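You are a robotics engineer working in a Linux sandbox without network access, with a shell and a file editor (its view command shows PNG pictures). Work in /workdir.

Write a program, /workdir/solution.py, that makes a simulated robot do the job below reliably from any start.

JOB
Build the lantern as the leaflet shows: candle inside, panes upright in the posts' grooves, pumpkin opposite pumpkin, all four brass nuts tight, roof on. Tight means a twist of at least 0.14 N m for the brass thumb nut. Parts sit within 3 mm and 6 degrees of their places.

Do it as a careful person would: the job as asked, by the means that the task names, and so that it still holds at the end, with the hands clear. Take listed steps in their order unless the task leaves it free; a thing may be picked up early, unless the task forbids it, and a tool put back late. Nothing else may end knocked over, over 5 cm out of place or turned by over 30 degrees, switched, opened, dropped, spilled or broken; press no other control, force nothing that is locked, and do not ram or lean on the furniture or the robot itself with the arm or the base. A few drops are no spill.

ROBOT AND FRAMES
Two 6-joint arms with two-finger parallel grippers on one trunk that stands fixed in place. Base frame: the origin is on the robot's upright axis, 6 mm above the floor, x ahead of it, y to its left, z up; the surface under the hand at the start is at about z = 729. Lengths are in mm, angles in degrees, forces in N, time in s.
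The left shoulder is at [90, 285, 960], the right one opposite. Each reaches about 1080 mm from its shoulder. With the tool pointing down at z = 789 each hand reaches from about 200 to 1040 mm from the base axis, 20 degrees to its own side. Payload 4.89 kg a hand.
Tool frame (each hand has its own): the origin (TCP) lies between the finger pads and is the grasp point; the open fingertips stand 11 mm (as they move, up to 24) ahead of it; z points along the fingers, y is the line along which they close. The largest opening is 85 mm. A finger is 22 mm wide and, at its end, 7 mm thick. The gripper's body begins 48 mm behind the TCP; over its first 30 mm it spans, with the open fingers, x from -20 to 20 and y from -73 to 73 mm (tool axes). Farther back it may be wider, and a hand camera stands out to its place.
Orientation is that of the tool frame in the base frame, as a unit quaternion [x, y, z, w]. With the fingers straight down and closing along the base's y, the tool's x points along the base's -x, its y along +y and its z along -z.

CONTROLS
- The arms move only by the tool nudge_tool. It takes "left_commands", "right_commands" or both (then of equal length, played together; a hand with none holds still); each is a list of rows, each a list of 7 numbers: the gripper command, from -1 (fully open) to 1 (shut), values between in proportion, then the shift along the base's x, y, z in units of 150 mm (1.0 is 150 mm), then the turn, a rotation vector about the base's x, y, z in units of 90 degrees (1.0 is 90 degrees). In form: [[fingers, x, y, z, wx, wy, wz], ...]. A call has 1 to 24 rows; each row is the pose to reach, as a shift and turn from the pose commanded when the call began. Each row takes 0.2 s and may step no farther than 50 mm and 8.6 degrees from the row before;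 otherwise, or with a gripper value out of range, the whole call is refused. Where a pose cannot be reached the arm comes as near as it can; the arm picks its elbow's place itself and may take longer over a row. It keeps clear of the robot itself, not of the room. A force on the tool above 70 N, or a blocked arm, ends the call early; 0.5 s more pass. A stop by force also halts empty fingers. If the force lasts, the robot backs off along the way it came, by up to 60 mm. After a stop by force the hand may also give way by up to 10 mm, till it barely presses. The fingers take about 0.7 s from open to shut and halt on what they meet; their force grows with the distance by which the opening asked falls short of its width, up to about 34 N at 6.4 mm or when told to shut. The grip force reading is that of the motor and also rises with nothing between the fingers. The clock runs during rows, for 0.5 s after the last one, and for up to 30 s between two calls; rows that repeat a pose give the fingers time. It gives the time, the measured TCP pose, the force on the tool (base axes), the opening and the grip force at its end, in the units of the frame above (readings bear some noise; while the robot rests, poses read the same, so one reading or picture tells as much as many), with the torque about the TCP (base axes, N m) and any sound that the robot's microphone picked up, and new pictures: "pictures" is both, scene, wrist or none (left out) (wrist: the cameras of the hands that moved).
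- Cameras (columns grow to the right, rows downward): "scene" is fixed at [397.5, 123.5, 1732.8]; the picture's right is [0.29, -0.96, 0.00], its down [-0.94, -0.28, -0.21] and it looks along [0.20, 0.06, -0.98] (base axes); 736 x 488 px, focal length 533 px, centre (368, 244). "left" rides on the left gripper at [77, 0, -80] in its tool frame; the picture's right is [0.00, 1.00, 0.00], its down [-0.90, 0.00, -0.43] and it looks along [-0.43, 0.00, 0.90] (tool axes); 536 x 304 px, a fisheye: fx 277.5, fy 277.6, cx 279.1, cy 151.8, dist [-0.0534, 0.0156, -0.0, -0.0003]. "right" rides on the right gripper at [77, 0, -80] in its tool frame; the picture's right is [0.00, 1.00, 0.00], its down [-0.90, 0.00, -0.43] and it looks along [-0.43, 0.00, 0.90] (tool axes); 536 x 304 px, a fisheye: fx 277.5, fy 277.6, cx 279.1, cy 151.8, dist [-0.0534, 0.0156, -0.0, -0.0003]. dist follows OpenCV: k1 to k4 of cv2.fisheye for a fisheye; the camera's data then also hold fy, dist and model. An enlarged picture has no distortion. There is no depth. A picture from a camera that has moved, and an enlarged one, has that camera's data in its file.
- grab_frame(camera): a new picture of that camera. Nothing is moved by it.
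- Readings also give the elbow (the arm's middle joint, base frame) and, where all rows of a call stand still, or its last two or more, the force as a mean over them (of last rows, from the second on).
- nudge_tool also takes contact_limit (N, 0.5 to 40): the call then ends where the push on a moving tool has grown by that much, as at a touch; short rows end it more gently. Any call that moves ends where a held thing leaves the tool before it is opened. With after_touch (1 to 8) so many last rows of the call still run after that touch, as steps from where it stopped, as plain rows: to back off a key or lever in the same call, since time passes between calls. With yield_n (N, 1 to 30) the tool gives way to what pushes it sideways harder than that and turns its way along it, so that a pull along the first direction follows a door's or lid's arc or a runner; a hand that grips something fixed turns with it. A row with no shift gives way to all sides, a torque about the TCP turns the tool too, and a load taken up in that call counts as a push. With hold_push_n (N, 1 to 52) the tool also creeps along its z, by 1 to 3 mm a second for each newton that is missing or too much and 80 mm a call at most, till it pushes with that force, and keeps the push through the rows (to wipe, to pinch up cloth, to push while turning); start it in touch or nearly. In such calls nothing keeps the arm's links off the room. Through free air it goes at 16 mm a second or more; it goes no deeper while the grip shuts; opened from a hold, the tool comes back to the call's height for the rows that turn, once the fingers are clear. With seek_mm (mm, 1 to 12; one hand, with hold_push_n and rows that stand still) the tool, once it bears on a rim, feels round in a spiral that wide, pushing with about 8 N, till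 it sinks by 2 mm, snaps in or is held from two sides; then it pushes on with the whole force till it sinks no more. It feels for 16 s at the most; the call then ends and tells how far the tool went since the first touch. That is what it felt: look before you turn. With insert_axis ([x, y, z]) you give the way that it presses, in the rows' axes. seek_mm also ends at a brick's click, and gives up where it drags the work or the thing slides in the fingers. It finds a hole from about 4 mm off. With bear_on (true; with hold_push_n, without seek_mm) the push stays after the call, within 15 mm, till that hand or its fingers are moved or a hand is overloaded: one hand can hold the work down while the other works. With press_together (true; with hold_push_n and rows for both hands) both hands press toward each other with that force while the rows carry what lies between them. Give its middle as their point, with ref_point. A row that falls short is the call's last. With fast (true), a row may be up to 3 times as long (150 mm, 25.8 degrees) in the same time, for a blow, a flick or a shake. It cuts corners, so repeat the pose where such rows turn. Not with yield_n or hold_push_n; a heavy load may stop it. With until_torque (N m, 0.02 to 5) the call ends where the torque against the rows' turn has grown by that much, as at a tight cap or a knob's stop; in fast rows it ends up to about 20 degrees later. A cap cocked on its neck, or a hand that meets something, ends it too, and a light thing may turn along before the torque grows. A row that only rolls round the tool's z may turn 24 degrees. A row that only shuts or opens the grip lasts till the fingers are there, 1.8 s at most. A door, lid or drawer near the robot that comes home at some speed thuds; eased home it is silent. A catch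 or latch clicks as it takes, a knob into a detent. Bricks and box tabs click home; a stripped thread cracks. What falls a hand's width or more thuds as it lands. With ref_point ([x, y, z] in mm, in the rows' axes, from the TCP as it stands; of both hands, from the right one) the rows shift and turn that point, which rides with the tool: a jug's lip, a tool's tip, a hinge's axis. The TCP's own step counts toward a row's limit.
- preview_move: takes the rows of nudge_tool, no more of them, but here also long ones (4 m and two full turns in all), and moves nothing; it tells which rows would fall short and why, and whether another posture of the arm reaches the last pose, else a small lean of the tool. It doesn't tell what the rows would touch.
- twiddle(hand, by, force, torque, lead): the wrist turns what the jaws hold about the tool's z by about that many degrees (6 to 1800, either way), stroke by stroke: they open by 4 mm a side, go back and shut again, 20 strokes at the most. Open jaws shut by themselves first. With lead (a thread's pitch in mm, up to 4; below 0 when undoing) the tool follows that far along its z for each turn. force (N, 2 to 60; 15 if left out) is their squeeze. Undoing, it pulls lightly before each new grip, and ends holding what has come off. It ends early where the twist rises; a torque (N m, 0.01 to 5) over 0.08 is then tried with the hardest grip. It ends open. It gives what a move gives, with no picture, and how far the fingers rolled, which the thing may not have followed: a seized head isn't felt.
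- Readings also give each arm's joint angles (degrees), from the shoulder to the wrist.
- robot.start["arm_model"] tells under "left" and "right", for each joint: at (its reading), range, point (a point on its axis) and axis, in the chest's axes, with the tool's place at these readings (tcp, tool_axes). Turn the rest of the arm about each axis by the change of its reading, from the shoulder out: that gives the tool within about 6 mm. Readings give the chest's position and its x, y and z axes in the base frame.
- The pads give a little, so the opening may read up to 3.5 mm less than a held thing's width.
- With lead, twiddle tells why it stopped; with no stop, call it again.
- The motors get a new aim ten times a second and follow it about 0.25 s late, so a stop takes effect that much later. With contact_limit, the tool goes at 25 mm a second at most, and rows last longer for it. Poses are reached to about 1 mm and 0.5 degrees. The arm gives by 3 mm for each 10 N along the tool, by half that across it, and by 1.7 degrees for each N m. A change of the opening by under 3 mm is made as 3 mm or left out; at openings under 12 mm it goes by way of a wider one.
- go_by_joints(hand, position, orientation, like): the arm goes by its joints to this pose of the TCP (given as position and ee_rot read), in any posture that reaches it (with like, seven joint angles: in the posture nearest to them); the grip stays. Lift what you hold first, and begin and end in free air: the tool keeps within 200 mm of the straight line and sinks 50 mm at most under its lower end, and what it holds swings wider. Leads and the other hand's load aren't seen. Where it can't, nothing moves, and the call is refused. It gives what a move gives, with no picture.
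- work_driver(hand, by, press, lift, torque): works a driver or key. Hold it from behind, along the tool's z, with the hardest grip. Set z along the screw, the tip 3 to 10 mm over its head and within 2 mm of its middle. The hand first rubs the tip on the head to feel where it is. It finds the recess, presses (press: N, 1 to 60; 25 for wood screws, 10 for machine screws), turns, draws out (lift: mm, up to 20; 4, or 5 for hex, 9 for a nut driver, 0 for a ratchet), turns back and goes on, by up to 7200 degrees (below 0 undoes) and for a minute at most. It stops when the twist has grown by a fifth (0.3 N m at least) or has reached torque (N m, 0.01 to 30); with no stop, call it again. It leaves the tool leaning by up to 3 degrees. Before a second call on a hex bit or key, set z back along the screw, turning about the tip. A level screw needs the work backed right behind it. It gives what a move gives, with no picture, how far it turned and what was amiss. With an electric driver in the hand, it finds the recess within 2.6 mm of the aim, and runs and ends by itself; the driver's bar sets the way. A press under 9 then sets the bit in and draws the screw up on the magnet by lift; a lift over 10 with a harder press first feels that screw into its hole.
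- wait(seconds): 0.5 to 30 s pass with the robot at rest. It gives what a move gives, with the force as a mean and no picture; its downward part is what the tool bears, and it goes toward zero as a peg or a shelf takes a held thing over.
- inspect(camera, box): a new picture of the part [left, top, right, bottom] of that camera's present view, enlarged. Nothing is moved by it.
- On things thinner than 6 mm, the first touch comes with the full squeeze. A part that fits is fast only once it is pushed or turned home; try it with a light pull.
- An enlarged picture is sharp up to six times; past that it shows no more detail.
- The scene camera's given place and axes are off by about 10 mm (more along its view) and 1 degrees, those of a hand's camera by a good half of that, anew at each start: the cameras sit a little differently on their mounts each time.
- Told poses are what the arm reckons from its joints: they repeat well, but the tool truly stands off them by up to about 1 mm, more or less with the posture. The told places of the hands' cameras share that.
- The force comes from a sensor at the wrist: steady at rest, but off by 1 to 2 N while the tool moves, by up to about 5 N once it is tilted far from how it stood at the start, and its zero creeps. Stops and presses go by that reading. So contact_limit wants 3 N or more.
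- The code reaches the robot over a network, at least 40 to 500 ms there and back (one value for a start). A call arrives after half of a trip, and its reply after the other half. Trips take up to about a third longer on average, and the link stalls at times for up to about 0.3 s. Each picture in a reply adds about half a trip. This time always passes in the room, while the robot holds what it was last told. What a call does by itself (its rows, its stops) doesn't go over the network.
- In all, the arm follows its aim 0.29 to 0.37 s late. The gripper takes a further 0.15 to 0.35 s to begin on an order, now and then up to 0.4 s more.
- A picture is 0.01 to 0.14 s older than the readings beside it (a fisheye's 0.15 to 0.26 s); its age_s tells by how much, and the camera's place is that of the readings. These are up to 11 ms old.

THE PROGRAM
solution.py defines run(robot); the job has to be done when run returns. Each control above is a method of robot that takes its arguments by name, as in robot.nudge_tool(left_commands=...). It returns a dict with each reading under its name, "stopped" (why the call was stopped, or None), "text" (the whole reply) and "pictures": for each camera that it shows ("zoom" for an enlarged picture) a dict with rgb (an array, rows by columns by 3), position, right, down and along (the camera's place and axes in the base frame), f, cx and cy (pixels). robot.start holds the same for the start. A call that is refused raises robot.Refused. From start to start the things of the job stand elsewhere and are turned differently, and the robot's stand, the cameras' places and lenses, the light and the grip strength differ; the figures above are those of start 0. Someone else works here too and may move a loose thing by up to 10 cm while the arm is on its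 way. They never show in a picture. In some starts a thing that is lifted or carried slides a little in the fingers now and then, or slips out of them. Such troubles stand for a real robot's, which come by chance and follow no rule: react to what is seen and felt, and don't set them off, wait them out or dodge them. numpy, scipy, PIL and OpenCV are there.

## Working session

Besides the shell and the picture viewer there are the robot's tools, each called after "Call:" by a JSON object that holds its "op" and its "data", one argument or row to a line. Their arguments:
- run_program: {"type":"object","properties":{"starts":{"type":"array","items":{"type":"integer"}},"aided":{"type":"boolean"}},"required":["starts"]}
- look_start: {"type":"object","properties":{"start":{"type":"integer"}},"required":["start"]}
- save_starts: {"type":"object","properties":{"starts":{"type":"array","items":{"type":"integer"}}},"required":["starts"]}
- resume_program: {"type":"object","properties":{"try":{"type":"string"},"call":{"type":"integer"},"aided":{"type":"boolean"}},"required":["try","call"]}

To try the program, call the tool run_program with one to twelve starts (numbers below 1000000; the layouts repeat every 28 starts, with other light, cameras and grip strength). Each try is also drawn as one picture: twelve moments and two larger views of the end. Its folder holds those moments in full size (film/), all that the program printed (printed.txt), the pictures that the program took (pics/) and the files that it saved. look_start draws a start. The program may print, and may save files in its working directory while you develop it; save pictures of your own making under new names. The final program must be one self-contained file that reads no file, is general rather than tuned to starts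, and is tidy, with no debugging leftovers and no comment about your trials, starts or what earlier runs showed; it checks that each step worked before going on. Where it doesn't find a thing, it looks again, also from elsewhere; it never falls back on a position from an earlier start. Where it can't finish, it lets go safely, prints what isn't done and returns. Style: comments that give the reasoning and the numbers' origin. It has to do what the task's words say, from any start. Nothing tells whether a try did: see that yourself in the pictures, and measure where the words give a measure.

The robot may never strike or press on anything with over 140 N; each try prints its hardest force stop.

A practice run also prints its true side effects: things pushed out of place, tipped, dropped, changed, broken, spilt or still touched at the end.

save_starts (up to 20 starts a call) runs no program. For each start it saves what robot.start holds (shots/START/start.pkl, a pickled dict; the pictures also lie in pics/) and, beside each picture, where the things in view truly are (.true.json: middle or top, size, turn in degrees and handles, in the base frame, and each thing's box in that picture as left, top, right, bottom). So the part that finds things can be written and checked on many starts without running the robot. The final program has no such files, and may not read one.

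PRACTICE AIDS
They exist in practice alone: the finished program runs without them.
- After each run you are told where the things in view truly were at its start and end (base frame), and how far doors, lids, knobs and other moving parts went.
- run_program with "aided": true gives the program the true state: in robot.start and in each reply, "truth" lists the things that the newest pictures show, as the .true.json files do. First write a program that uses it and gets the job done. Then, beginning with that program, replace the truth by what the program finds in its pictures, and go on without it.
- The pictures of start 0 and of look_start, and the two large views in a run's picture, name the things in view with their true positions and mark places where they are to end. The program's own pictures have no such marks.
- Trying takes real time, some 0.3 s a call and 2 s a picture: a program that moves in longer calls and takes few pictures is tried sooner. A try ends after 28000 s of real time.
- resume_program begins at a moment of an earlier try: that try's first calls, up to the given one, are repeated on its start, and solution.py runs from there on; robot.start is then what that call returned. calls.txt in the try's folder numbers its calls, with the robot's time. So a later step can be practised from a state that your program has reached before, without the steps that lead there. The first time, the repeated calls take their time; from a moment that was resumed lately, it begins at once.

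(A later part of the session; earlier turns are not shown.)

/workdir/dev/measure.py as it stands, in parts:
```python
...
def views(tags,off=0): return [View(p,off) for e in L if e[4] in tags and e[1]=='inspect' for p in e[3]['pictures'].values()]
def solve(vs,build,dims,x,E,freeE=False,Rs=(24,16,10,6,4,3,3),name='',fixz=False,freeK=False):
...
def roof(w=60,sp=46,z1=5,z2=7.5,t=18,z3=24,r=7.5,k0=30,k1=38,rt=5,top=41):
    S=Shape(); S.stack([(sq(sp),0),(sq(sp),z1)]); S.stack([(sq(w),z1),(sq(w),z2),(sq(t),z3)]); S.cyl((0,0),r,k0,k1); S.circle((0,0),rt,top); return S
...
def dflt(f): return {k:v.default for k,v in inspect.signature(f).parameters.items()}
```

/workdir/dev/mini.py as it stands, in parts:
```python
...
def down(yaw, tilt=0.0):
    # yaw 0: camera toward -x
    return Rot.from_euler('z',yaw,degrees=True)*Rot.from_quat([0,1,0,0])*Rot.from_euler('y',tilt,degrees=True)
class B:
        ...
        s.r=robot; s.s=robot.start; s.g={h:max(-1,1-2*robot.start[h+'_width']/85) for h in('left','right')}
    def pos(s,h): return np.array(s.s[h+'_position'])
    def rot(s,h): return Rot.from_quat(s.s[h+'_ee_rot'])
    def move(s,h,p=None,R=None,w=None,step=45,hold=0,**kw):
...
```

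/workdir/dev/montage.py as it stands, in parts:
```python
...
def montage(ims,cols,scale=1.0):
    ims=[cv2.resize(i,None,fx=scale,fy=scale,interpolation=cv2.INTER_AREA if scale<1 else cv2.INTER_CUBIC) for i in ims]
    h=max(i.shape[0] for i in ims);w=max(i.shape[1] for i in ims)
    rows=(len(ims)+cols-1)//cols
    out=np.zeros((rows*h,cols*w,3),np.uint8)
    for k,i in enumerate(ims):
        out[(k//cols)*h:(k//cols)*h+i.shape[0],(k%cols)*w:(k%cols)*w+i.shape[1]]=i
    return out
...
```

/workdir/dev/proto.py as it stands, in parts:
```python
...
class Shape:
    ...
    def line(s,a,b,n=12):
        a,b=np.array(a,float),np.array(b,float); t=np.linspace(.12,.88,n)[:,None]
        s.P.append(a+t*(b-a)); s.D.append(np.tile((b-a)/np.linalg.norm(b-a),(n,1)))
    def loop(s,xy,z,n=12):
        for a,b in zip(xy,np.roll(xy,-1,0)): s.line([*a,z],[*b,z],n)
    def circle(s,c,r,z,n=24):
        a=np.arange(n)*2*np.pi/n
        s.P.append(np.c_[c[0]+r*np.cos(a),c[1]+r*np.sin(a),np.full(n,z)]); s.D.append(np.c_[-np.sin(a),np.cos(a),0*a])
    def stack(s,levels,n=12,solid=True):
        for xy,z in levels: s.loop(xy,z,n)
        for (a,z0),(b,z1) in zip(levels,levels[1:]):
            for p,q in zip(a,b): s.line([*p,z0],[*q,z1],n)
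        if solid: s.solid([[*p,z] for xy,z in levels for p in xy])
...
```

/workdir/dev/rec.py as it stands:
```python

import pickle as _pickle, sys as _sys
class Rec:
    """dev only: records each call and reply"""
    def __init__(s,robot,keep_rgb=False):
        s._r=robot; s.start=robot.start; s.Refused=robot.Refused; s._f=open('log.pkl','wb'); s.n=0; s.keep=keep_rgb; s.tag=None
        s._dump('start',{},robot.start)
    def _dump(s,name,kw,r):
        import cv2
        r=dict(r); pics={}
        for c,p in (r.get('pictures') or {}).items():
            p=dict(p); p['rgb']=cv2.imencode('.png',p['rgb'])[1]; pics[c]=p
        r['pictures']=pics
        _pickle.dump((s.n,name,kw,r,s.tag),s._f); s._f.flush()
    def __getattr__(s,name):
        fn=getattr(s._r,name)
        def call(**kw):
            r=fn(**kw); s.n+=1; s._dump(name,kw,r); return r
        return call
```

Call:
{"op": "run_program", "data": {
  "starts": [22,2],
  "aided": true
}}

```text
start 22: the program ran to its end; ended at 103 s after 67 calls; force stops 0; side effects: none; picture: runs/006_start22/film.png
truly, at the start (base frame, mm): lantern base middle [567.0, 238.0, 792.0], turned 14.0 degrees; grooved post middle [560.0, 469.0, 775.0], turned -83.0 degrees; grooved post middle [518.0, 566.0, 775.0], turned 14.0 degrees; grooved post middle [682.0, 514.0, 775.0], turned -70.0 degrees; grooved post middle [691.0, 473.0, 775.0], turned -155.0 degrees; pumpkin pane middle [571.0, 386.0, 779.0], turned -84.0 degrees; leaf pane middle [527.0, 382.0, 779.0], turned -84.0 degrees; pumpkin pane middle [615.0, 391.0, 779.0], turned -84.0 degrees; leaf pane middle [659.0, 395.0, 779.0], turned -84.0 degrees; battery candle middle [749.0, 109.0, 761.0], turned -150.0 degrees; lantern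 frame middle [450.0, 28.0, 735.0], turned -32.0 degrees; lantern roof middle [658.0, 96.0, 751.0], turned 76.0 degrees; brass thumb nut middle [614.0, -23.0, 740.0], turned 70.0 degrees; brass thumb nut middle [564.0, -131.0, 740.0], turned 11.0 degrees; brass thumb nut middle [679.0, -118.0, 740.0], turned -117.0 degrees; brass thumb nut middle [661.0, 3.0, 740.0], turned 130.0 degrees
truly, at the end (base frame, mm): lantern base middle [567.0, 238.0, 792.0], turned 14.0 degrees; grooved post middle [560.0, 469.0, 775.0], turned -83.0 degrees; grooved post middle [518.0, 566.0, 775.0], turned 14.0 degrees; grooved post middle [682.0, 514.0, 775.0], turned -70.0 degrees; grooved post middle [691.0, 473.0, 775.0], turned -155.0 degrees; pumpkin pane middle [571.0, 386.0, 779.0], turned -84.0 degrees; leaf pane middle [527.0, 382.0, 779.0], turned -84.0 degrees; pumpkin pane middle [615.0, 391.0, 779.0], turned -84.0 degrees; leaf pane middle [659.0, 395.0, 779.0], turned -84.0 degrees; battery candle middle [749.0, 109.0, 761.0], turned -150.0 degrees; lantern frame middle [450.0, 28.0, 735.0], turned -32.0 degrees; lantern roof middle [658.0, 96.0, 751.0], turned 76.0 degrees; brass thumb nut middle [614.0, -23.0, 740.0], turned 70.0 degrees; brass thumb nut middle [564.0, -131.0, 740.0], turned 11.0 degrees; brass thumb nut middle [679.0, -118.0, 740.0], turned -117.0 degrees; brass thumb nut middle [661.0, 3.0, 740.0], turned 130.0 degrees
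 -1.9, 0.0, 108.1, 106.3, 90.0, -23.3]
[ 0.  -0.2  0. ] [-0.6  0.2  0. ] [0.0, 1.0, 0.0, 0.001] [-23.3, -1.9, 0.0, 108.1, 106.3, 90.0, -23.3]
[ 0.  -0.2  0. ] [-0.6  0.4  0. ] [0.0, 1.0, 0.0, 0.001] [-23.3, -1.9, 0.0, 108.1, 106.3, 90.0, -23.3]
[ 0.  -0.2  0. ] [-0.6  0.6  0. ] [0.0, 1.0, 0.0, 0.001] [-23.3, -1.9, 0.0, 108.1, 106.3, 90.0, -23.3]
[ 0.  -0.2  0. ] [-0.6 -0.2 -0.1] [0.0, 1.0, 0.0, 0.001] [-23.2, -1.9, 0.0, 108.1, 106.3, 90.0, -23.1]
[ 0.  -0.2  0. ] [-0.6  0.1 -0.1] [0.0, 1.0, 0.0, 0.001] [-23.2, -1.9, 0.0, 108.1, 106.3, 90.0, -23.2]
[ 0.  -0.2  0. ] [-0.6  0.3 -0.1] [0.0, 1.0, 0.0, 0.001] [-23.2, -1.9, 0.0, 108.1, 106.3, 90.0, -23.1]
[ 0.  -0.2  0. ] [-0.6  0.5 -0.1] [0.0, 1.0, 0.0, 0.001] [-23.2, -1.9, 0.0, 108.1, 106.3, 90.0, -23.1]
[ 0.  -0.2  0. ] [-0.6  0.7 -0.1] [0.0, 1.0, 0.0, 0.001] [-23.2, -1.9, 0.0, 108.1, 106.3, 90.0, -23.2]
[ 0.04 -0.04  0.  ] [-0.64  0.74  0.4 ] [0.0, 1.0, 0.0, 0.001] [-23.2, -1.9, 0.0, 108.1, 106.3, 90.0, -23.1]
[0.19 0.03 0.  ] [-0.13  0.41  0.  ] [0.0, 1.0, 0.0, 0.001] [-23.1, -1.8, 0.0, 108.0, 106.3, 90.0, -23.1]
[-0.16  0.11  0.  ] [ 0.03  0.3  -0.3 ] [0.0, 1.0, 0.0, 0.001] [-23.1, -1.8, 0.0, 108.0, 106.4, 90.0, -23.1]
[0.39 0.28 0.  ] [-0.36  0.02  0.2 ] [0.0, 1.0, 0.0, 0.001] [-23.1, -1.8, 0.0, 108.0, 106.3, 90.0, -23.1]
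[-0.21 -0.38  0.  ] [-0.15  0.4   0.  ] [0.0, 1.0, 0.0, 0.001] [-23.1, -1.8, 0.0, 108.0, 106.3, 90.0, -23.1]
[-0.19  0.01  0.  ] [ 0.04  0.38 -0.2 ] [0.0, 1.0, 0.0, 0.001] [-23.1, -1.8, 0.0, 108.0, 106.4, 90.0, -23.1]
[-0.7  -0.07 -3.  ] [-0.36  0.35 -0.4 ] [0.0, 1.0, 0.0, 0.001] [-23.1, -1.8, 0.0, 108.6, 106.8, 90.0, -23.1]
[-0.37 -0.22 -3.  ] [-0.09  0.47  0.  ] [0.0, 1.0, 0.0, 0.001] [-23.1, -1.7, 0.0, 108.8, 107.2, 90.0, -23.1]
[-0.16 -0.09 -3.  ] [-0.83  0.66 -0.3 ] [0.0, 1.0, 0.0, 0.001] [-23.2, -1.7, 0.0, 109.3, 107.7, 90.0, -23.2]
[ 0.12  0.31 -3.  ] [ 0.05  0.35 -0.1 ] [0.0, 1.0, 0.0, 0.001] [-23.1, -1.4, 0.0, 109.5, 108.2, 90.0, -23.1]
[-0.04  0.41 -3.  ] [ 0.09 -0.26  0.1 ] [0.0, 1.0, 0.0, 0.001] [-23.1, -1.3, 0.0, 109.8, 108.6, 90.0, -23.1]
[-0.2   0.11 -3.  ] [-0.51 -0.47  0.1 ] [0.0, 1.0, 0.0, 0.001] [-23.2, -1.3, 0.0, 110.3, 109.1, 90.0, -23.2]
[  0.27   0.03 -10.  ] [-0.38  0.21 -0.1 ] [0.0, 1.0, 0.0, 0.001] [-23.2, -0.7, 0.0, 111.3, 110.7, 90.0, -23.2]
[ -0.22  -0.28 -10.  ] [-0.06  0.58  0.1 ] [0.0, 1.0, 0.0, 0.001] [-23.2, -0.2, 0.0, 112.3, 112.2, 90.0, -23.2]
[ -0.14   0.07 -10.  ] [-0.02  0.42  0.1 ] [0.0, 1.0, 0.0, 0.001] [-23.2, 0.4, 0.0, 113.4, 113.8, 90.0, -23.2]

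start 2: the program ran to its end; ended at 103 s after 67 calls; force stops 0; side effects: none; picture: runs/006_start2/film.png
truly, at the start (base frame, mm): lantern base middle [564.0, 176.0, 790.0], turned 41.0 degrees; grooved post middle [504.0, 438.0, 773.0], turned -85.0 degrees; grooved post middle [486.0, 522.0, 773.0], turned -22.0 degrees; grooved post middle [600.0, 483.0, 773.0], turned -94.0 degrees; grooved post middle [658.0, 554.0, 773.0], turned -152.0 degrees; pumpkin pane middle [525.0, 330.0, 777.0], turned -82.0 degrees; leaf pane middle [481.0, 324.0, 777.0], turned -82.0 degrees; pumpkin pane middle [568.0, 337.0, 777.0], turned -82.0 degrees; leaf pane middle [612.0, 343.0, 777.0], turned -82.0 degrees; battery candle middle [478.0, -54.0, 758.0], turned 45.0 degrees; lantern frame middle [612.0, -51.0, 733.0], turned -75.0 degrees; lantern roof middle [702.0, 160.0, 748.0], turned 30.0 degrees; brass thumb nut middle [656.0, 63.0, 737.0], turned 38.0 degrees; brass thumb nut middle [403.0, 90.0, 737.0], turned -16.0 degrees; brass thumb nut middle [741.0, 52.0, 737.0], turned 45.0 degrees; brass thumb nut middle [399.0, -112.0, 737.0], turned -103.0 degrees
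truly, at the end (base frame, mm): lantern base middle [564.0, 176.0, 790.0], turned 41.0 degrees; grooved post middle [504.0, 438.0, 773.0], turned -85.0 degrees; grooved post middle [486.0, 522.0, 773.0], turned -22.0 degrees; grooved post middle [600.0, 483.0, 773.0], turned -94.0 degrees; grooved post middle [658.0, 554.0, 773.0], turned -152.0 degrees; pumpkin pane middle [525.0, 330.0, 777.0], turned -82.0 degrees; leaf pane middle [481.0, 324.0, 777.0], turned -82.0 degrees; pumpkin pane middle [568.0, 337.0, 777.0], turned -82.0 degrees; leaf pane middle [612.0, 343.0, 777.0], turned -82.0 degrees; battery candle middle [478.0, -54.0, 758.0], turned 45.0 degrees; lantern frame middle [612.0, -51.0, 733.0], turned -75.0 degrees; lantern roof middle [702.0, 160.0, 748.0], turned 30.0 degrees; brass thumb nut middle [656.0, 63.0, 737.0], turned 38.0 degrees; brass thumb nut middle [403.0, 90.0, 737.0], turned -16.0 degrees; brass thumb nut middle [741.0, 52.0, 737.0], turned 45.0 degrees; brass thumb nut middle [399.0, -112.0, 737.0], turned -103.0 degrees
, 0.0, 110.7, 107.8, 90.0, -11.6]
[ 0.  -0.2  0. ] [-0.1 -0.1  0.2] [0.001, 1.0, 0.0, 0.0] [-11.5, -3.0, 0.0, 110.7, 107.8, 90.0, -11.6]
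[ 0.  -0.2  0. ] [-0.1  0.1  0.2] [0.001, 1.0, 0.0, 0.0] [-11.5, -3.0, 0.0, 110.7, 107.8, 90.0, -11.6]
[ 0.  -0.2  0. ] [-0.1  0.3  0.2] [0.001, 1.0, 0.0, 0.0] [-11.5, -3.0, 0.0, 110.7, 107.8, 90.0, -11.6]
[ 0.  -0.2  0. ] [-0.1  0.5  0.2] [0.001, 1.0, 0.0, 0.0] [-11.5, -3.0, 0.0, 110.7, 107.8, 90.0, -11.6]
[ 0.  -0.2  0. ] [-0.1  0.7  0.2] [0.001, 1.0, 0.0, 0.0] [-11.5, -3.0, 0.0, 110.7, 107.8, 90.0, -11.6]
[ 0.  -0.2  0. ] [-0.5 -0.3  0.1] [0.001, 1.0, 0.0, 0.0] [-11.4, -3.0, 0.0, 110.7, 107.8, 90.0, -11.4]
[ 0.  -0.2  0. ] [-0.4  0.1  0.1] [0.001, 1.0, 0.0, 0.0] [-11.4, -3.0, 0.0, 110.7, 107.8, 90.0, -11.5]
[ 0.  -0.2  0. ] [-0.4  0.3  0.1] [0.001, 1.0, 0.0, 0.0] [-11.4, -3.0, 0.0, 110.7, 107.8, 90.0, -11.5]
[ 0.04 -0.04  0.  ] [-0.34  0.34  0.  ] [0.001, 1.0, 0.0, 0.0] [-11.4, -2.9, 0.0, 110.7, 107.8, 90.0, -11.5]
[0.19 0.03 0.  ] [-0.43  0.31 -0.1 ] [0.001, 1.0, 0.0, 0.0] [-11.4, -2.9, 0.0, 110.7, 107.8, 90.0, -11.5]
[-0.16  0.11  0.  ] [-0.17  0.2  -0.1 ] [0.001, 1.0, 0.0, 0.0] [-11.4, -2.9, 0.0, 110.7, 107.8, 90.0, -11.5]
[0.39 0.28 0.  ] [-0.46 -0.08  0.  ] [0.001, 1.0, 0.0, 0.0] [-11.4, -2.9, 0.0, 110.7, 107.8, 90.0, -11.5]
[-0.21 -0.38  0.  ] [-0.25  0.3   0.  ] [0.001, 1.0, 0.0, 0.0] [-11.4, -2.9, 0.0, 110.7, 107.8, 90.0, -11.5]
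[-0.19  0.01  0.  ] [-0.76 -0.22 -0.2 ] [0.001, 1.0, 0.0, 0.0] [-11.3, -3.0, 0.0, 110.8, 107.8, 90.0, -11.4]
[-0.7  -0.07 -3.  ] [-0.06 -0.05 -0.1 ] [0.001, 1.0, 0.0, 0.0] [-11.3, -2.8, 0.0, 111.1, 108.3, 90.0, -11.4]
[-0.37 -0.22 -3.  ] [-0.29 -0.43 -0.3 ] [0.001, 1.0, 0.0, 0.001] [-11.3, -2.8, 0.0, 111.5, 108.8, 90.0, -11.4]
[-0.16 -0.09 -3.  ] [-0.23 -0.24 -0.1 ] [0.001, 1.0, 0.0, 0.001] [-11.3, -2.7, 0.0, 111.8, 109.2, 90.0, -11.4]
[ 0.12  0.31 -3.  ] [-0.85  0.25 -0.3 ] [0.001, 1.0, 0.0, 0.0] [-11.4, -2.6, 0.0, 112.3, 109.7, 90.0, -11.5]
[-0.04  0.41 -3.  ] [-0.91 -0.16 -0.2 ] [0.001, 1.0, 0.0, 0.0] [-11.4, -2.5, 0.0, 112.6, 110.1, 90.0, -11.5]
[-0.2   0.11 -3.  ] [-0.31 -0.47 -0.2 ] [0.001, 1.0, 0.0, 0.0] [-11.4, -2.3, 0.0, 112.9, 110.6, 90.0, -11.5]
[  0.27   0.03 -10.  ] [-0.18 -0.09  0.2 ] [0.001, 1.0, 0.0, 0.0] [-11.4, -1.7, 0.0, 113.8, 112.1, 90.0, -11.5]
[ -0.22  -0.28 -10.  ] [-0.16  0.28  0.4 ] [0.001, 1.0, 0.0, 0.0] [-11.4, -1.2, 0.0, 114.9, 113.7, 90.0, -11.5]
[ -0.14   0.07 -10.  ] [-0.52 -0.38 -0.2 ] [0.001, 1.0, 0.0, 0.0] [-11.4, -0.6, 0.0, 116.0, 115.4, 90.0, -11.4]
```

```bash
cd /workdir && cat > dev/load.py <<'E'
import pickle,cv2,glob
def load(run,decode=True,start='*'):
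    fn=glob.glob(f'/workdir/runs/{int(run):03d}_start{start}/log.pkl')[0]
    out=[]
    with open(fn,'rb') as f:
        while True:
            try: e=pickle.load(f)
            except Exception: break
            if decode:
                for p in e[3]['pictures'].values(): p['rgb']=cv2.imdecode(p['rgb'],1)
            out.append(e)
    return out
E
cat > tmp/a.py <<'E'
import sys; sys.path.insert(0,'/workdir/dev')
import measure
from measure import *
for st,x,E in((22,[567,238,730,14],np.r_[0,0,0,4,-6.5,1,0,-.5,.4]),(2,[564,176,728,41],np.zeros(9))):
  measure.L=load(6,start=st)
  for K in (False,[1,0,0],True):
    d=dflt(base); d.update(h=17.5,s=80,rh=23.5); d.pop('top')
    p,ims2=solve(views(['base']),base,d,x,E,True,name='base',Rs=(30,20,16,10,10,6,4,3,3),freeK=K)
E
python3 tmp/a.py
cat dev/mini.py dev/rec.py > solution.py; cat >> solution.py <<'E'
def run(robot):
    b=B(robot)
    h='left'
    b.move(h,[760,420,1060],down(0),hold=3)
    aim=b.pos(h).copy(); rng=np.random.default_rng(0); out=[]
    def rows(ds,**kw):
        nonlocal aim
        b.s=robot.nudge_tool(left_commands=[[-1,*[float(x)/150 for x in d],0,0,0] for d in ds],**kw); aim=aim+ds[-1]
        out.append(np.r_[aim,b.pos(h),b.s['left_joint angles']])
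    for k in range(30): rows([np.array([0,.2,0])])
    for k in range(30): rows([np.array([0,-.2,0])])
    a0=aim.copy()
    for k in range(40): rows([a0+[0,rng.uniform(0,6),0]-aim])
    for k in range(30): rows([a0+[0,rng.uniform(0,6),0]-aim],contact_limit=10)
    for k in range(30): rows([a0+[rng.uniform(0,6),0,0]-aim])
    for k in range(30): rows([np.array([0,0,-.5])])
    np.save('steps.npy',out)
E
```

```text
base pose [567.893 237.368 731.864  14.485] {'w': 115.75, 'h': 15.78, 's': 80.01, 'sock': 21.7, 'ri': 19.76, 'ro': 23.01, 'rh': 22.07, 'rr': 2.31} K [0. 0. 0.] E [ 2.862 -6.047 -4.236 -0.082 -0.339  0.209] 
   med [0.16  0.319 0.433 0.204 0.218 0.156 0.163 0.289 0.252 0.368 0.323 0.238 0.233 0.35  0.198 0.167]
base pose [567.893 237.368 731.864  14.485] {'w': 115.75, 'h': 15.78, 's': 80.01, 'sock': 21.7, 'ri': 19.76, 'ro': 23.01, 'rh': 22.08, 'rr': 2.31} K [0.015 0.    0.   ] E [ 2.863 -6.038 -4.28  -0.081 -0.339  0.209] 
   med [0.158 0.319 0.43  0.203 0.216 0.155 0.161 0.29  0.252 0.367 0.321 0.238 0.231 0.353 0.196 0.17 ]
base pose [567.894 237.368 731.855  14.482] {'w': 115.76, 'h': 15.79, 's': 80.01, 'sock': 21.7, 'ri': 19.76, 'ro': 23.02, 'rh': 22.09, 'rr': 2.31} K [-0.018  0.282 -0.177] E [ 2.887 -6.061 -4.162 -0.049 -0.288  0.22 ] 
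   med [0.169 0.316 0.432 0.197 0.214 0.152 0.162 0.29  0.25  0.358 0.334 0.239 0.232 0.319 0.218 0.168]
base pose [563.967 174.802 729.487  41.232] {'w': 115.76, 'h': 15.64, 's': 80.01, 'sock': 21.72, 'ri': 19.72, 'ro': 23.05, 'rh': 21.9, 'rr': 2.33} K [0. 0. 0.] E [ 0.473 -2.647  4.859 -0.37   0.257 -0.081] 
   med [0.388 0.289 0.285 0.345 0.248 0.235 0.321 0.218 0.639 0.503 0.32  0.34  0.271 0.331 0.344 0.261]
base pose [563.968 174.802 729.488  41.233] {'w': 115.77, 'h': 15.64, 's': 80.01, 'sock': 21.72, 'ri': 19.72, 'ro': 23.06, 'rh': 21.89, 'rr': 2.33} K [-0.186  0.     0.   ] E [ 0.467 -2.767  5.415 -0.391  0.258 -0.081] 
   med [0.386 0.283 0.293 0.345 0.248 0.216 0.297 0.219 0.641 0.484 0.317 0.34  0.274 0.346 0.343 0.249]
base pose [563.97  174.803 729.425  41.233] {'w': 115.8, 'h': 15.7, 's': 80.0, 'sock': 21.73, 'ri': 19.72, 'ro': 23.06, 'rh': 21.95, 'rr': 2.33} K [-0.338  0.153 -0.902] E [ 0.465 -2.904  6.079 -0.23   0.289 -0.076] 
   med [0.387 0.269 0.289 0.347 0.239 0.203 0.316 0.217 0.645 0.477 0.298 0.325 0.261 0.355 0.341 0.248]
```

Call:
{"op": "run_program", "data": {
  "starts": [22],
  "aided": true
}}

```text
start 22: the program ran to its end; ended at 192 s after 191 calls; force stops 0; side effects: none; picture: runs/007_start22/film.png
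truly, at the start (base frame, mm): lantern base middle [567.0, 238.0, 792.0], turned 14.0 degrees; grooved post middle [560.0, 469.0, 775.0], turned -83.0 degrees; grooved post middle [518.0, 566.0, 775.0], turned 14.0 degrees; grooved post middle [682.0, 514.0, 775.0], turned -70.0 degrees; grooved post middle [691.0, 473.0, 775.0], turned -155.0 degrees; pumpkin pane middle [571.0, 386.0, 779.0], turned -84.0 degrees; leaf pane middle [527.0, 382.0, 779.0], turned -84.0 degrees; pumpkin pane middle [615.0, 391.0, 779.0], turned -84.0 degrees; leaf pane middle [659.0, 395.0, 779.0], turned -84.0 degrees; battery candle middle [749.0, 109.0, 761.0], turned -150.0 degrees; lantern frame middle [450.0, 28.0, 735.0], turned -32.0 degrees; lantern roof middle [658.0, 96.0, 751.0], turned 76.0 degrees; brass thumb nut middle [614.0, -23.0, 740.0], turned 70.0 degrees; brass thumb nut middle [564.0, -131.0, 740.0], turned 11.0 degrees; brass thumb nut middle [679.0, -118.0, 740.0], turned -117.0 degrees; brass thumb nut middle [661.0, 3.0, 740.0], turned 130.0 degrees
truly, at the end (base frame, mm): lantern base middle [567.0, 238.0, 792.0], turned 14.0 degrees; grooved post middle [560.0, 469.0, 775.0], turned -83.0 degrees; grooved post middle [518.0, 566.0, 775.0], turned 14.0 degrees; grooved post middle [682.0, 514.0, 775.0], turned -70.0 degrees; grooved post middle [691.0, 473.0, 775.0], turned -155.0 degrees; pumpkin pane middle [571.0, 386.0, 779.0], turned -84.0 degrees; leaf pane middle [527.0, 382.0, 779.0], turned -84.0 degrees; pumpkin pane middle [615.0, 391.0, 779.0], turned -84.0 degrees; leaf pane middle [659.0, 395.0, 779.0], turned -84.0 degrees; battery candle middle [749.0, 109.0, 761.0], turned -150.0 degrees; lantern frame middle [450.0, 28.0, 735.0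], turned -32.0 degrees; lantern roof middle [658.0, 96.0, 751.0], turned 76.0 degrees; brass thumb nut middle [614.0, -23.0, 740.0], turned 70.0 degrees; brass thumb nut middle [564.0, -131.0, 740.0], turned 11.0 degrees; brass thumb nut middle [679.0, -118.0, 740.0], turned -117.0 degrees; brass thumb nut middle [661.0, 3.0, 740.0], turned 130.0 degrees
```

```bash
cd /workdir && python3 -c "import matplotlib" ; python3 - <<'E'
import numpy as np,glob
np.set_printoptions(precision=1,suppress=True,linewidth=200)
o=np.load(glob.glob('runs/007*/steps.npy')[0]); a=o[:,:3]-o[0,:3]; m=o[:,3:6]-o[0,:3]
print(m[:30,1]);print(m[30:60,1][::-1])
for s in(slice(60,100),slice(100,130)):
    i=np.argsort(a[s,1]); print(a[s,1][i]); print(m[s,1][i]); print(np.diff(a[s.start-1:s.stop,1])[i])
s=slice(130,160);i=np.argsort(a[s,0]); print(a[s,0][i]); print(m[s,0][i])
print((m-a)[160:].T)
E
```

```text
[0.  1.2 1.2 1.2 1.2 1.2 2.2 2.2 2.2 2.2 2.2 3.3 3.1 3.1 4.1 4.1 4.1 4.1 4.1 5.  5.  5.  5.  5.  6.1 5.8 5.8 5.8 6.7 6.6]
[0.5 0.5 0.4 1.4 1.4 1.4 1.4 1.3 2.8 2.8 2.8 2.8 2.7 3.9 3.9 3.9 3.9 3.8 4.6 4.6 4.6 4.6 4.6 5.6 5.6 5.6 5.6 5.6 6.6 6.6]
[-0.2 -0.1 -0.   0.   0.   0.5  0.6  0.9  1.4  1.6  1.7  1.9  2.1  2.1  2.3  2.7  3.   3.   3.1  3.4  3.5  3.6  3.7  3.7  3.8  3.9  3.9  4.1  4.2  4.2  4.7  4.7  4.9  5.   5.1  5.3  5.4  5.4  5.7
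  5.8]
[0.2 0.6 0.9 0.8 0.5 1.  1.6 1.7 2.6 2.1 2.7 2.7 3.  2.6 3.2 3.6 3.6 3.9 3.8 4.  4.1 4.5 4.1 4.6 4.2 4.6 4.6 4.7 5.1 4.8 5.6 5.3 5.5 5.8 5.7 6.2 5.7 6.  6.7 6.6]
[-4.9 -0.1 -2.4 -4.9 -1.4  0.6 -1.5 -3.3 -2.2 -1.5 -1.3 -3.5 -1.4 -1.8  0.7  1.1 -1.2 -1.9 -1.1 -1.8 -0.2  3.8 -0.1 -0.2  3.3 -1.8  0.2  3.5  0.7  4.2  4.8 -0.7  5.1  4.1  2.4  0.6  0.3  2.3 -0.1
  3.7]
[0.1 0.2 0.3 0.3 0.4 0.7 1.  1.  1.2 1.2 1.2 1.6 1.7 1.8 1.8 2.  2.1 2.2 2.5 3.2 3.3 3.4 3.5 3.8 4.5 4.6 4.8 5.1 5.1 5.5]
[0.5 0.8 1.3 1.5 1.5 1.7 1.5 1.8 1.7 1.7 1.8 2.6 2.8 2.5 2.6 2.5 2.6 2.8 3.4 3.7 3.8 3.6 3.9 4.7 5.6 5.5 5.5 5.9 5.5 6.2]
[-1.1 -4.9 -3.2 -0.6 -1.6 -1.1 -1.2 -2.8 -4.  -3.4 -3.3 -1.7 -1.5  1.7 -1.5 -3.5  0.3  2.1  1.8  1.3  2.9  1.6  2.4  2.2 -0.3  2.1  4.5  3.8  3.   4.5]
[0.1 0.7 0.9 2.5 2.6 2.6 2.8 3.  3.  3.2 3.7 3.8 4.3 4.4 4.4 4.5 4.7 4.9 5.2 5.3 5.6 5.6 5.6 5.7 5.7 5.7 5.8 5.8 5.9 6. ]
[1.  1.  1.3 3.1 3.5 3.  3.4 3.5 3.6 3.5 4.4 4.1 5.1 4.9 4.9 5.4 5.5 5.6 5.5 5.6 5.9 6.  6.  6.3 6.  6.6 6.  6.5 6.6 6.3]
[[ 0.7  0.7  0.7  0.5  0.5  0.5  0.6  0.6  0.7  0.7  0.5  0.5  0.5  0.5  0.6  0.6  0.6  0.6  0.6  0.6  0.6  0.6  0.4  0.4  0.6  0.6  0.6  0.6  0.7  0.7]
 [ 1.   0.9  0.9  0.9  0.9  1.   1.2  1.2  1.1  1.1  1.   1.   0.9  0.9  1.   1.   1.1  1.1  1.1  1.1  1.1  1.1  0.9  0.9  0.9  0.9  1.2  1.2  1.1  1.1]
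 [ 0.8  0.   0.6  0.3  0.5  0.2 -0.1  0.4 -0.1  0.4 -0.2  0.4 -0.4  0.2 -0.2  0.3 -0.2  0.3 -0.1  0.4 -0.1  0.5  0.   0.5 -0.1  0.5 -0.1  0.5  0.   0.6]]Traceback (most recent call last):
  File "<string>", line 1, in <module>
    import matplotlib
ModuleNotFoundError: No module named 'matplotlib'
```

```bash
cd /workdir && cat > tmp/a.py <<'E'
import sys; sys.path.insert(0,'/workdir/dev')
from measure import *
E=np.r_[0,0,0,2.862,-6.047,-4.236,-0.082,-0.339,0.209]
out=[]
Rs=(20,16,10,10,10,6,4,3,3)
for tag,f,x,k in (('frame',frame,[450,28,731.7,-32],3),('post',post,[560,469,731.7,-83],3),('pane',rack,[593,388.5,731.7,-84],3),('roof',roof,[658,96,731.7,76],3),('candle',candle,[749,109,731.7,0],2),('nut',nut,[614,-23,731.7,70],3),('nut',nut,[614,-23,731.7,70+22.5],3)):
    p,ims=solve(views([tag]),f,dflt(f),x,E,False,name=tag,Rs=Rs); out.append(ims[k])
out.append(ims[0])
cv2.imwrite('tmp/m1.png',montage(out,4,0.9))
E
python3 tmp/a.py
```

```text
frame pose [450.589  27.229 730.049 -32.429] {'w': 109.85, 'h': 10.11, 'win': 50.76, 's': 80.01, 'r': 3.16} K [0. 0. 0.] E [ 2.862 -6.047 -4.236 -0.082 -0.339  0.209] 
   med [0.181 1.191 0.676 0.207]
post pose [560.14  468.531 730.964 -83.715] {'w': 19.96, 'h': 89.28, 'b': 3.18, 'gw': 5.28, 'gd': 4.95} K [0. 0. 0.] E [ 2.862 -6.047 -4.236 -0.082 -0.339  0.209] 
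   med [0.787 0.693 0.843 2.115 0.273]
pane pose [593.24  388.11  730.592 -84.112] {'l': 169.41, 'w': 89.58, 'h': 21.32, 'pw': 68.12, 'pt': 3.98, 'top': 91.87, 'd': 43.91} K [0. 0. 0.] E [ 2.862 -6.047 -4.236 -0.082 -0.339  0.209] 
   med [0.327 0.504 0.413 0.291]
roof pose [658.834  95.238 730.415  75.874] {'w': 59.97, 'sp': 46.72, 'z1': 5.67, 'z2': 8.71, 't': 17.79, 'z3': 21.65, 'r': 8.39, 'k0': 29.99, 'k1': 38.0, 'rt': 6.53, 'top': 42.87} K [0. 0. 0.] E [ 2.862 -6.047 -4.236 -0.082 -0.339  0.209] 
   med [1.676 0.573 1.014 0.175]
candle pose [749.683 108.267 730.357  -2.019] {'r': 18.94, 'h': 43.89} K [0. 0. 0.] E [ 2.862 -6.047 -4.236 -0.082 -0.339  0.209] 
   med [0.556 0.549 0.906]
nut pose [614.195 -23.756 730.401  71.393] {'r': 10.09, 'r0': 7.68, 'z1': 3.91, 'z2': 13.98, 'r3': 6.05, 'h': 19.0} K [0. 0. 0.] E [ 2.862 -6.047 -4.236 -0.082 -0.339  0.209] 
   med [1.148 1.805 1.412 1.53 ]
nut pose [614.249 -23.742 730.354  93.103] {'r': 10.04, 'r0': 7.57, 'z1': 3.94, 'z2': 13.99, 'r3': 6.02, 'h': 19.02} K [0. 0. 0.] E [ 2.862 -6.047 -4.236 -0.082 -0.339  0.209] 
   med [0.19  1.76  1.014 0.119]
```

View /workdir/tmp/m1.png

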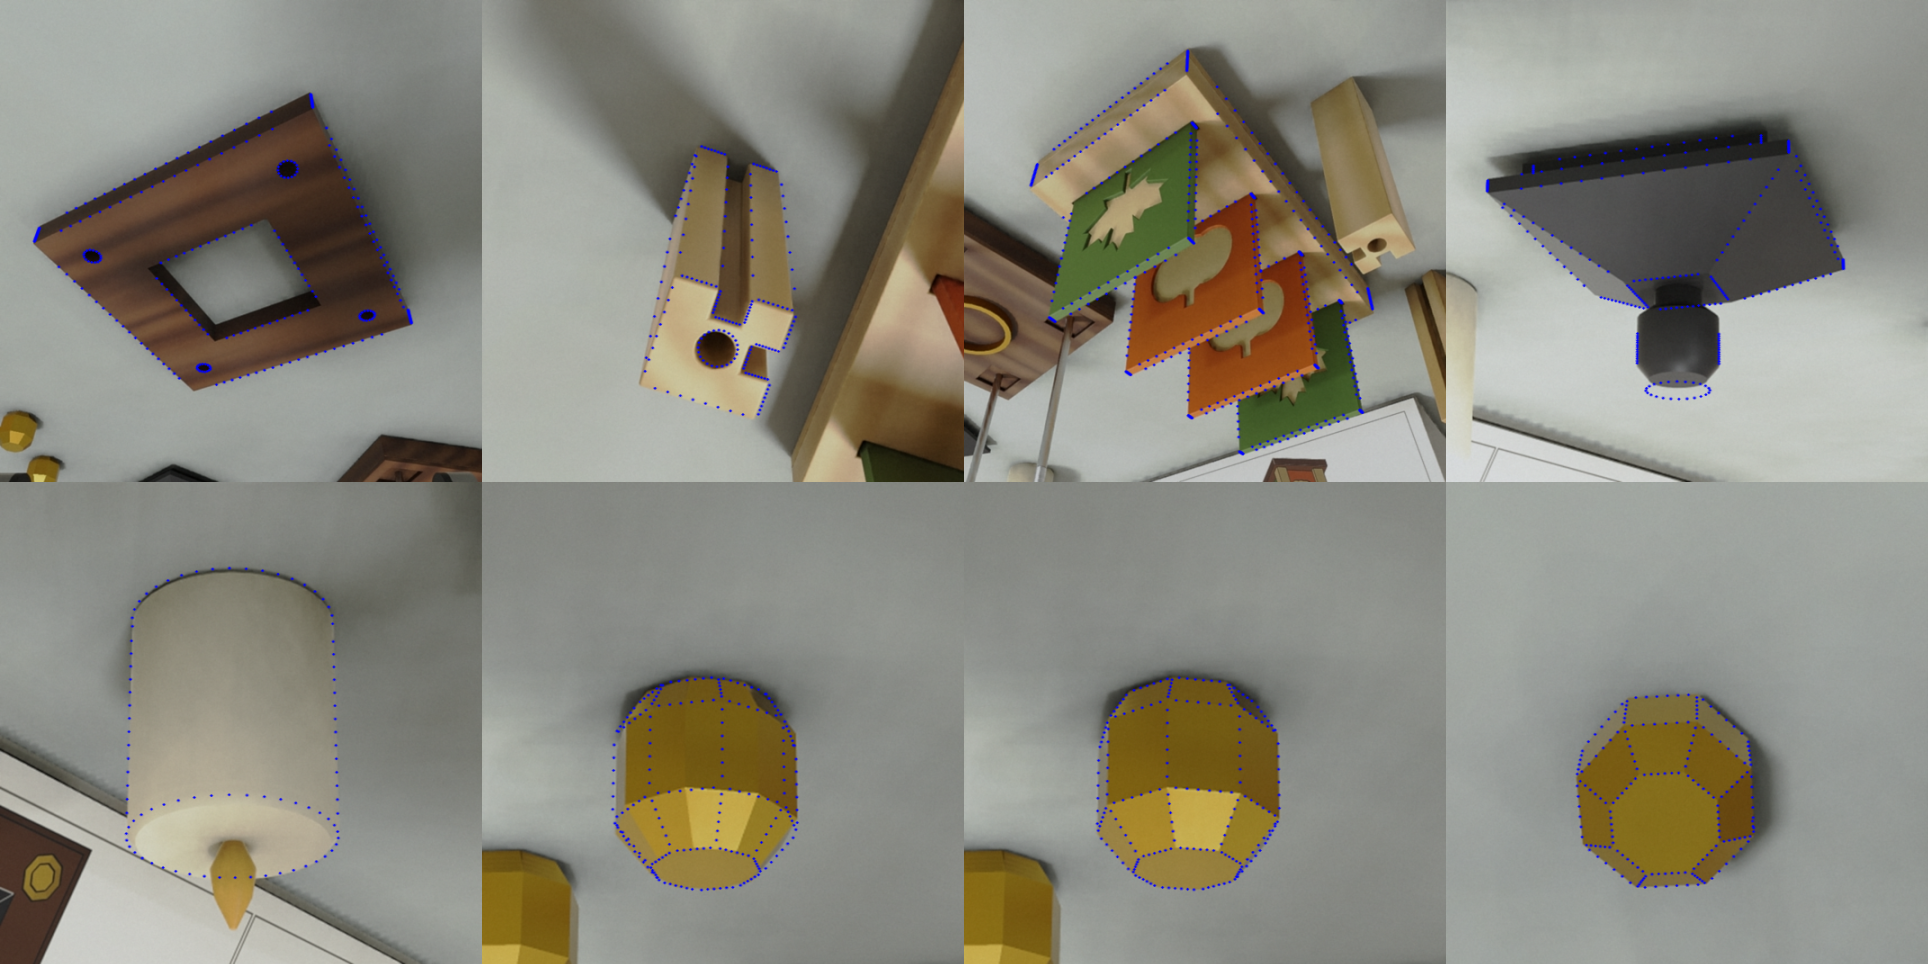

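```bash
cd /workdir && cat > tmp/a.py <<'E'
import sys; sys.path.insert(0,'/workdir/dev')
import measure
from measure import *
E=np.r_[0,0,0,2.862,-6.047,-4.236,-0.082,-0.339,0.209]
out=[]
Rs=(10,8,6,6,4,3,3)
d=dflt(roof); d.update(sp=49.5,z1=6,z2=9,z3=22,r=8.5,rt=5.5)
p,ims=solve(views(['roof']),roof,d,[658.8,95.2,730.3,76],E,[1,1,0,0,0,0],name='roof',Rs=(6,4,3,3)); out.append(ims[3])
def candle(r=19,h=44,r2=17.5,h2=45.5):
    S=Shape(); S.cyl((0,0),r,0,h); S.circle((0,0),r,0,40); S.circle((0,0),r,h,40); S.circle((0,0),r2,h2,40); S.circle((0,0),4,51,10); S.circle((0,0),.5,61,4); return S
p,ims=solve(views(['candle']),candle,dflt(candle),[749.7,108.2,730.3,76],E,[1,1,0,0,0,0],name='c',Rs=(6,4,3,3)); out.append(ims[2]);out.append(ims[0])
for tag,f,x in (('frame',frame,[450.6,27.2,730.1,-32.4]),('post',post,[560,468.5,730.5,-83.7]),('pane',rack,[593,388.5,730.5,-84])):
    d=dflt(f)
    if tag=='frame': d.update(s=80,win=50.7)
    if tag=='pane': d.update(l=170,w=90,h=22)
    p,ims=solve(views([tag]),f,d,x,E,[1,1,0,1,1,1],name=tag,Rs=Rs)
def base(w=116,h0=2,h=18,s=80,sock=21.5,ri=19.7,ro=23,rh=24,rr=2.4,top=124):
    S=Shape(); S.stack([(sq(w),h0),(sq(w),h)],20)
    for c in sq(s): S.loop(sq(sock,c=c),h,6); S.cyl(c,rr,h,top); S.circle(c,1.2,top,8);S.circle(c,2.5,top-16,8)
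    S.circle((0,0),ri,rh,40); S.circle((0,0),ro,rh,40)
    return S
p,ims=solve(views(['rod','zoomtest'])[:4],base,{k:v for k,v in dflt(base).items() if k in('rr','sock')},[567.9,237.4,730,14.5],E,False,name='rod',Rs=(6,4,3,3)); out+=ims[:3]
measure.L=load(6,start=22)
p,ims=solve(views(['base']),base,{},[567.9,237.4,730,14.5],E,True,name='base',Rs=(6,4,3,3)); out+=[ims[7],cv2.resize(views(['base'])[9].rgb[20:288,130:398,::-1],None,fx=2,fy=2)]
cv2.imwrite('tmp/m1.png',montage(out,4,0.9))
E
python3 tmp/a.py
```

```text
roof pose [658.594  95.257 729.966  75.773] {'w': 60.04, 'sp': 49.86, 'z1': 6.1, 'z2': 9.07, 't': 17.88, 'z3': 22.0, 'r': 8.51, 'k0': 30.02, 'k1': 38.01, 'rt': 5.96, 'top': 41.03} K [0. 0. 0.] E [ 3.19  -6.12  -4.236 -0.082 -0.339  0.209] 
   med [0.646 0.277 0.321 0.255]
c pose [749.539 108.413 729.894  71.063] {'r': 19.06, 'h': 43.15, 'r2': 17.62, 'h2': 44.88} K [0. 0. 0.] E [ 3.065 -6.482 -4.236 -0.082 -0.339  0.209] 
   med [0.204 0.192 0.748]
frame pose [450.505  27.555 729.613 -32.327] {'w': 110.27, 'h': 9.81, 'win': 50.92, 's': 80.28, 'r': 3.19} K [0. 0. 0.] E [ 3.076 -6.691 -4.236 -0.146 -0.286  0.141] 
   med [0.123 0.099 0.158 0.179]
post pose [559.988 468.565 731.444 -84.043] {'w': 19.81, 'h': 89.11, 'b': 3.21, 'gw': 5.35, 'gd': 4.97} K [0. 0. 0.] E [ 4.322 -6.26  -4.236 -0.168 -0.735  0.567] 
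   med [0.153 0.942 0.629 0.465 0.331]
pane pose [593.263 388.169 730.285 -84.174] {'l': 169.68, 'w': 89.85, 'h': 21.29, 'pw': 68.24, 'pt': 3.92, 'top': 91.81, 'd': 43.97} K [0. 0. 0.] E [ 3.736 -5.953 -4.236 -0.01  -0.499  0.203] 
   med [0.184 0.231 0.224 0.212]
rod pose [568.468 237.376 728.977  14.394] {'sock': 21.74, 'rr': 2.33} K [0. 0. 0.] E [ 2.862 -6.047 -4.236 -0.082 -0.339  0.209] 
   med [0.651 0.35  0.522 0.401]
base pose [567.881 237.358 729.784  14.493] {} K [0. 0. 0.] E [ 2.95  -5.851 -4.54  -0.055 -0.351  0.203] 
   med [0.281 0.422 0.513 0.259 0.311 0.283 0.345 0.34  0.306 0.492 0.406 0.354 0.405 0.394 0.358 0.236]
```

View /workdir/tmp/m1.png

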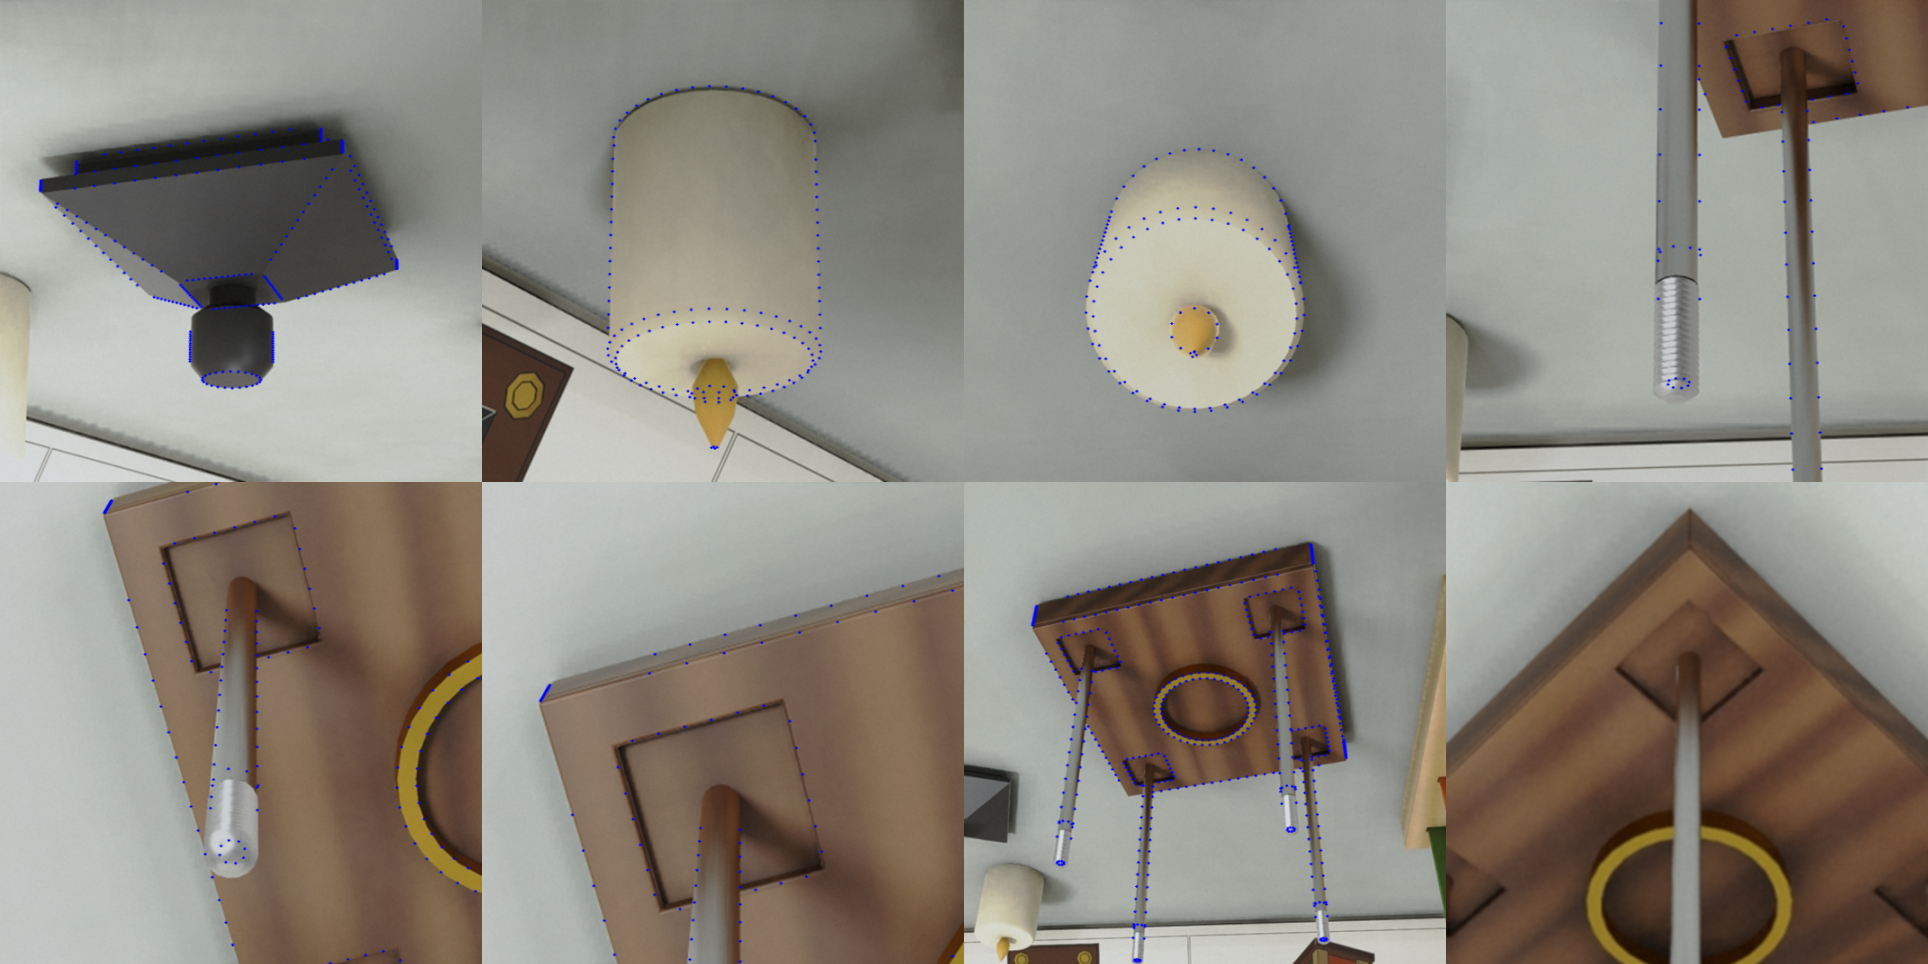

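```bash
cd /workdir
cat > tmp/a.py <<'E'
import sys; sys.path.insert(0,'/workdir/dev')
import pickle; from montage import *
ims=[]
for s in range(28):
    if s in(3,10,20,26): continue
    p=pickle.load(open(f'shots/{s}/start.pkl','rb'))['pictures']['scene']
    X,Y=np.meshgrid(np.arange(1200,100,-5.),np.arange(1200,-600,-5.),indexing='ij')
    P=np.stack([X,Y,0*X+735],-1)-p['position']
    u=P@p['right']/(P@p['along'])*p['f']+p['cx']; v=P@p['down']/(P@p['along'])*p['f']+p['cy']
    im=cv2.remap(p['rgb'][...,::-1],u.astype('f4'),v.astype('f4'),1).copy()
    for y in range(-400,1200,200): cv2.line(im,((1200-y)//5,0),((1200-y)//5,300),(255,0,0) if y else (0,0,255))
    for x in (400,600,800,1000): cv2.line(im,(0,(1200-x)//5),(400,(1200-x)//5),(255,0,0))
    cv2.putText(im,str(s),(3,20),0,.7,(0,255,255),2)
    ims.append(im)
cv2.imwrite('tmp/m1.png',montage(ims,5))
E
python3 tmp/a.py
```

```text
(no output)
```

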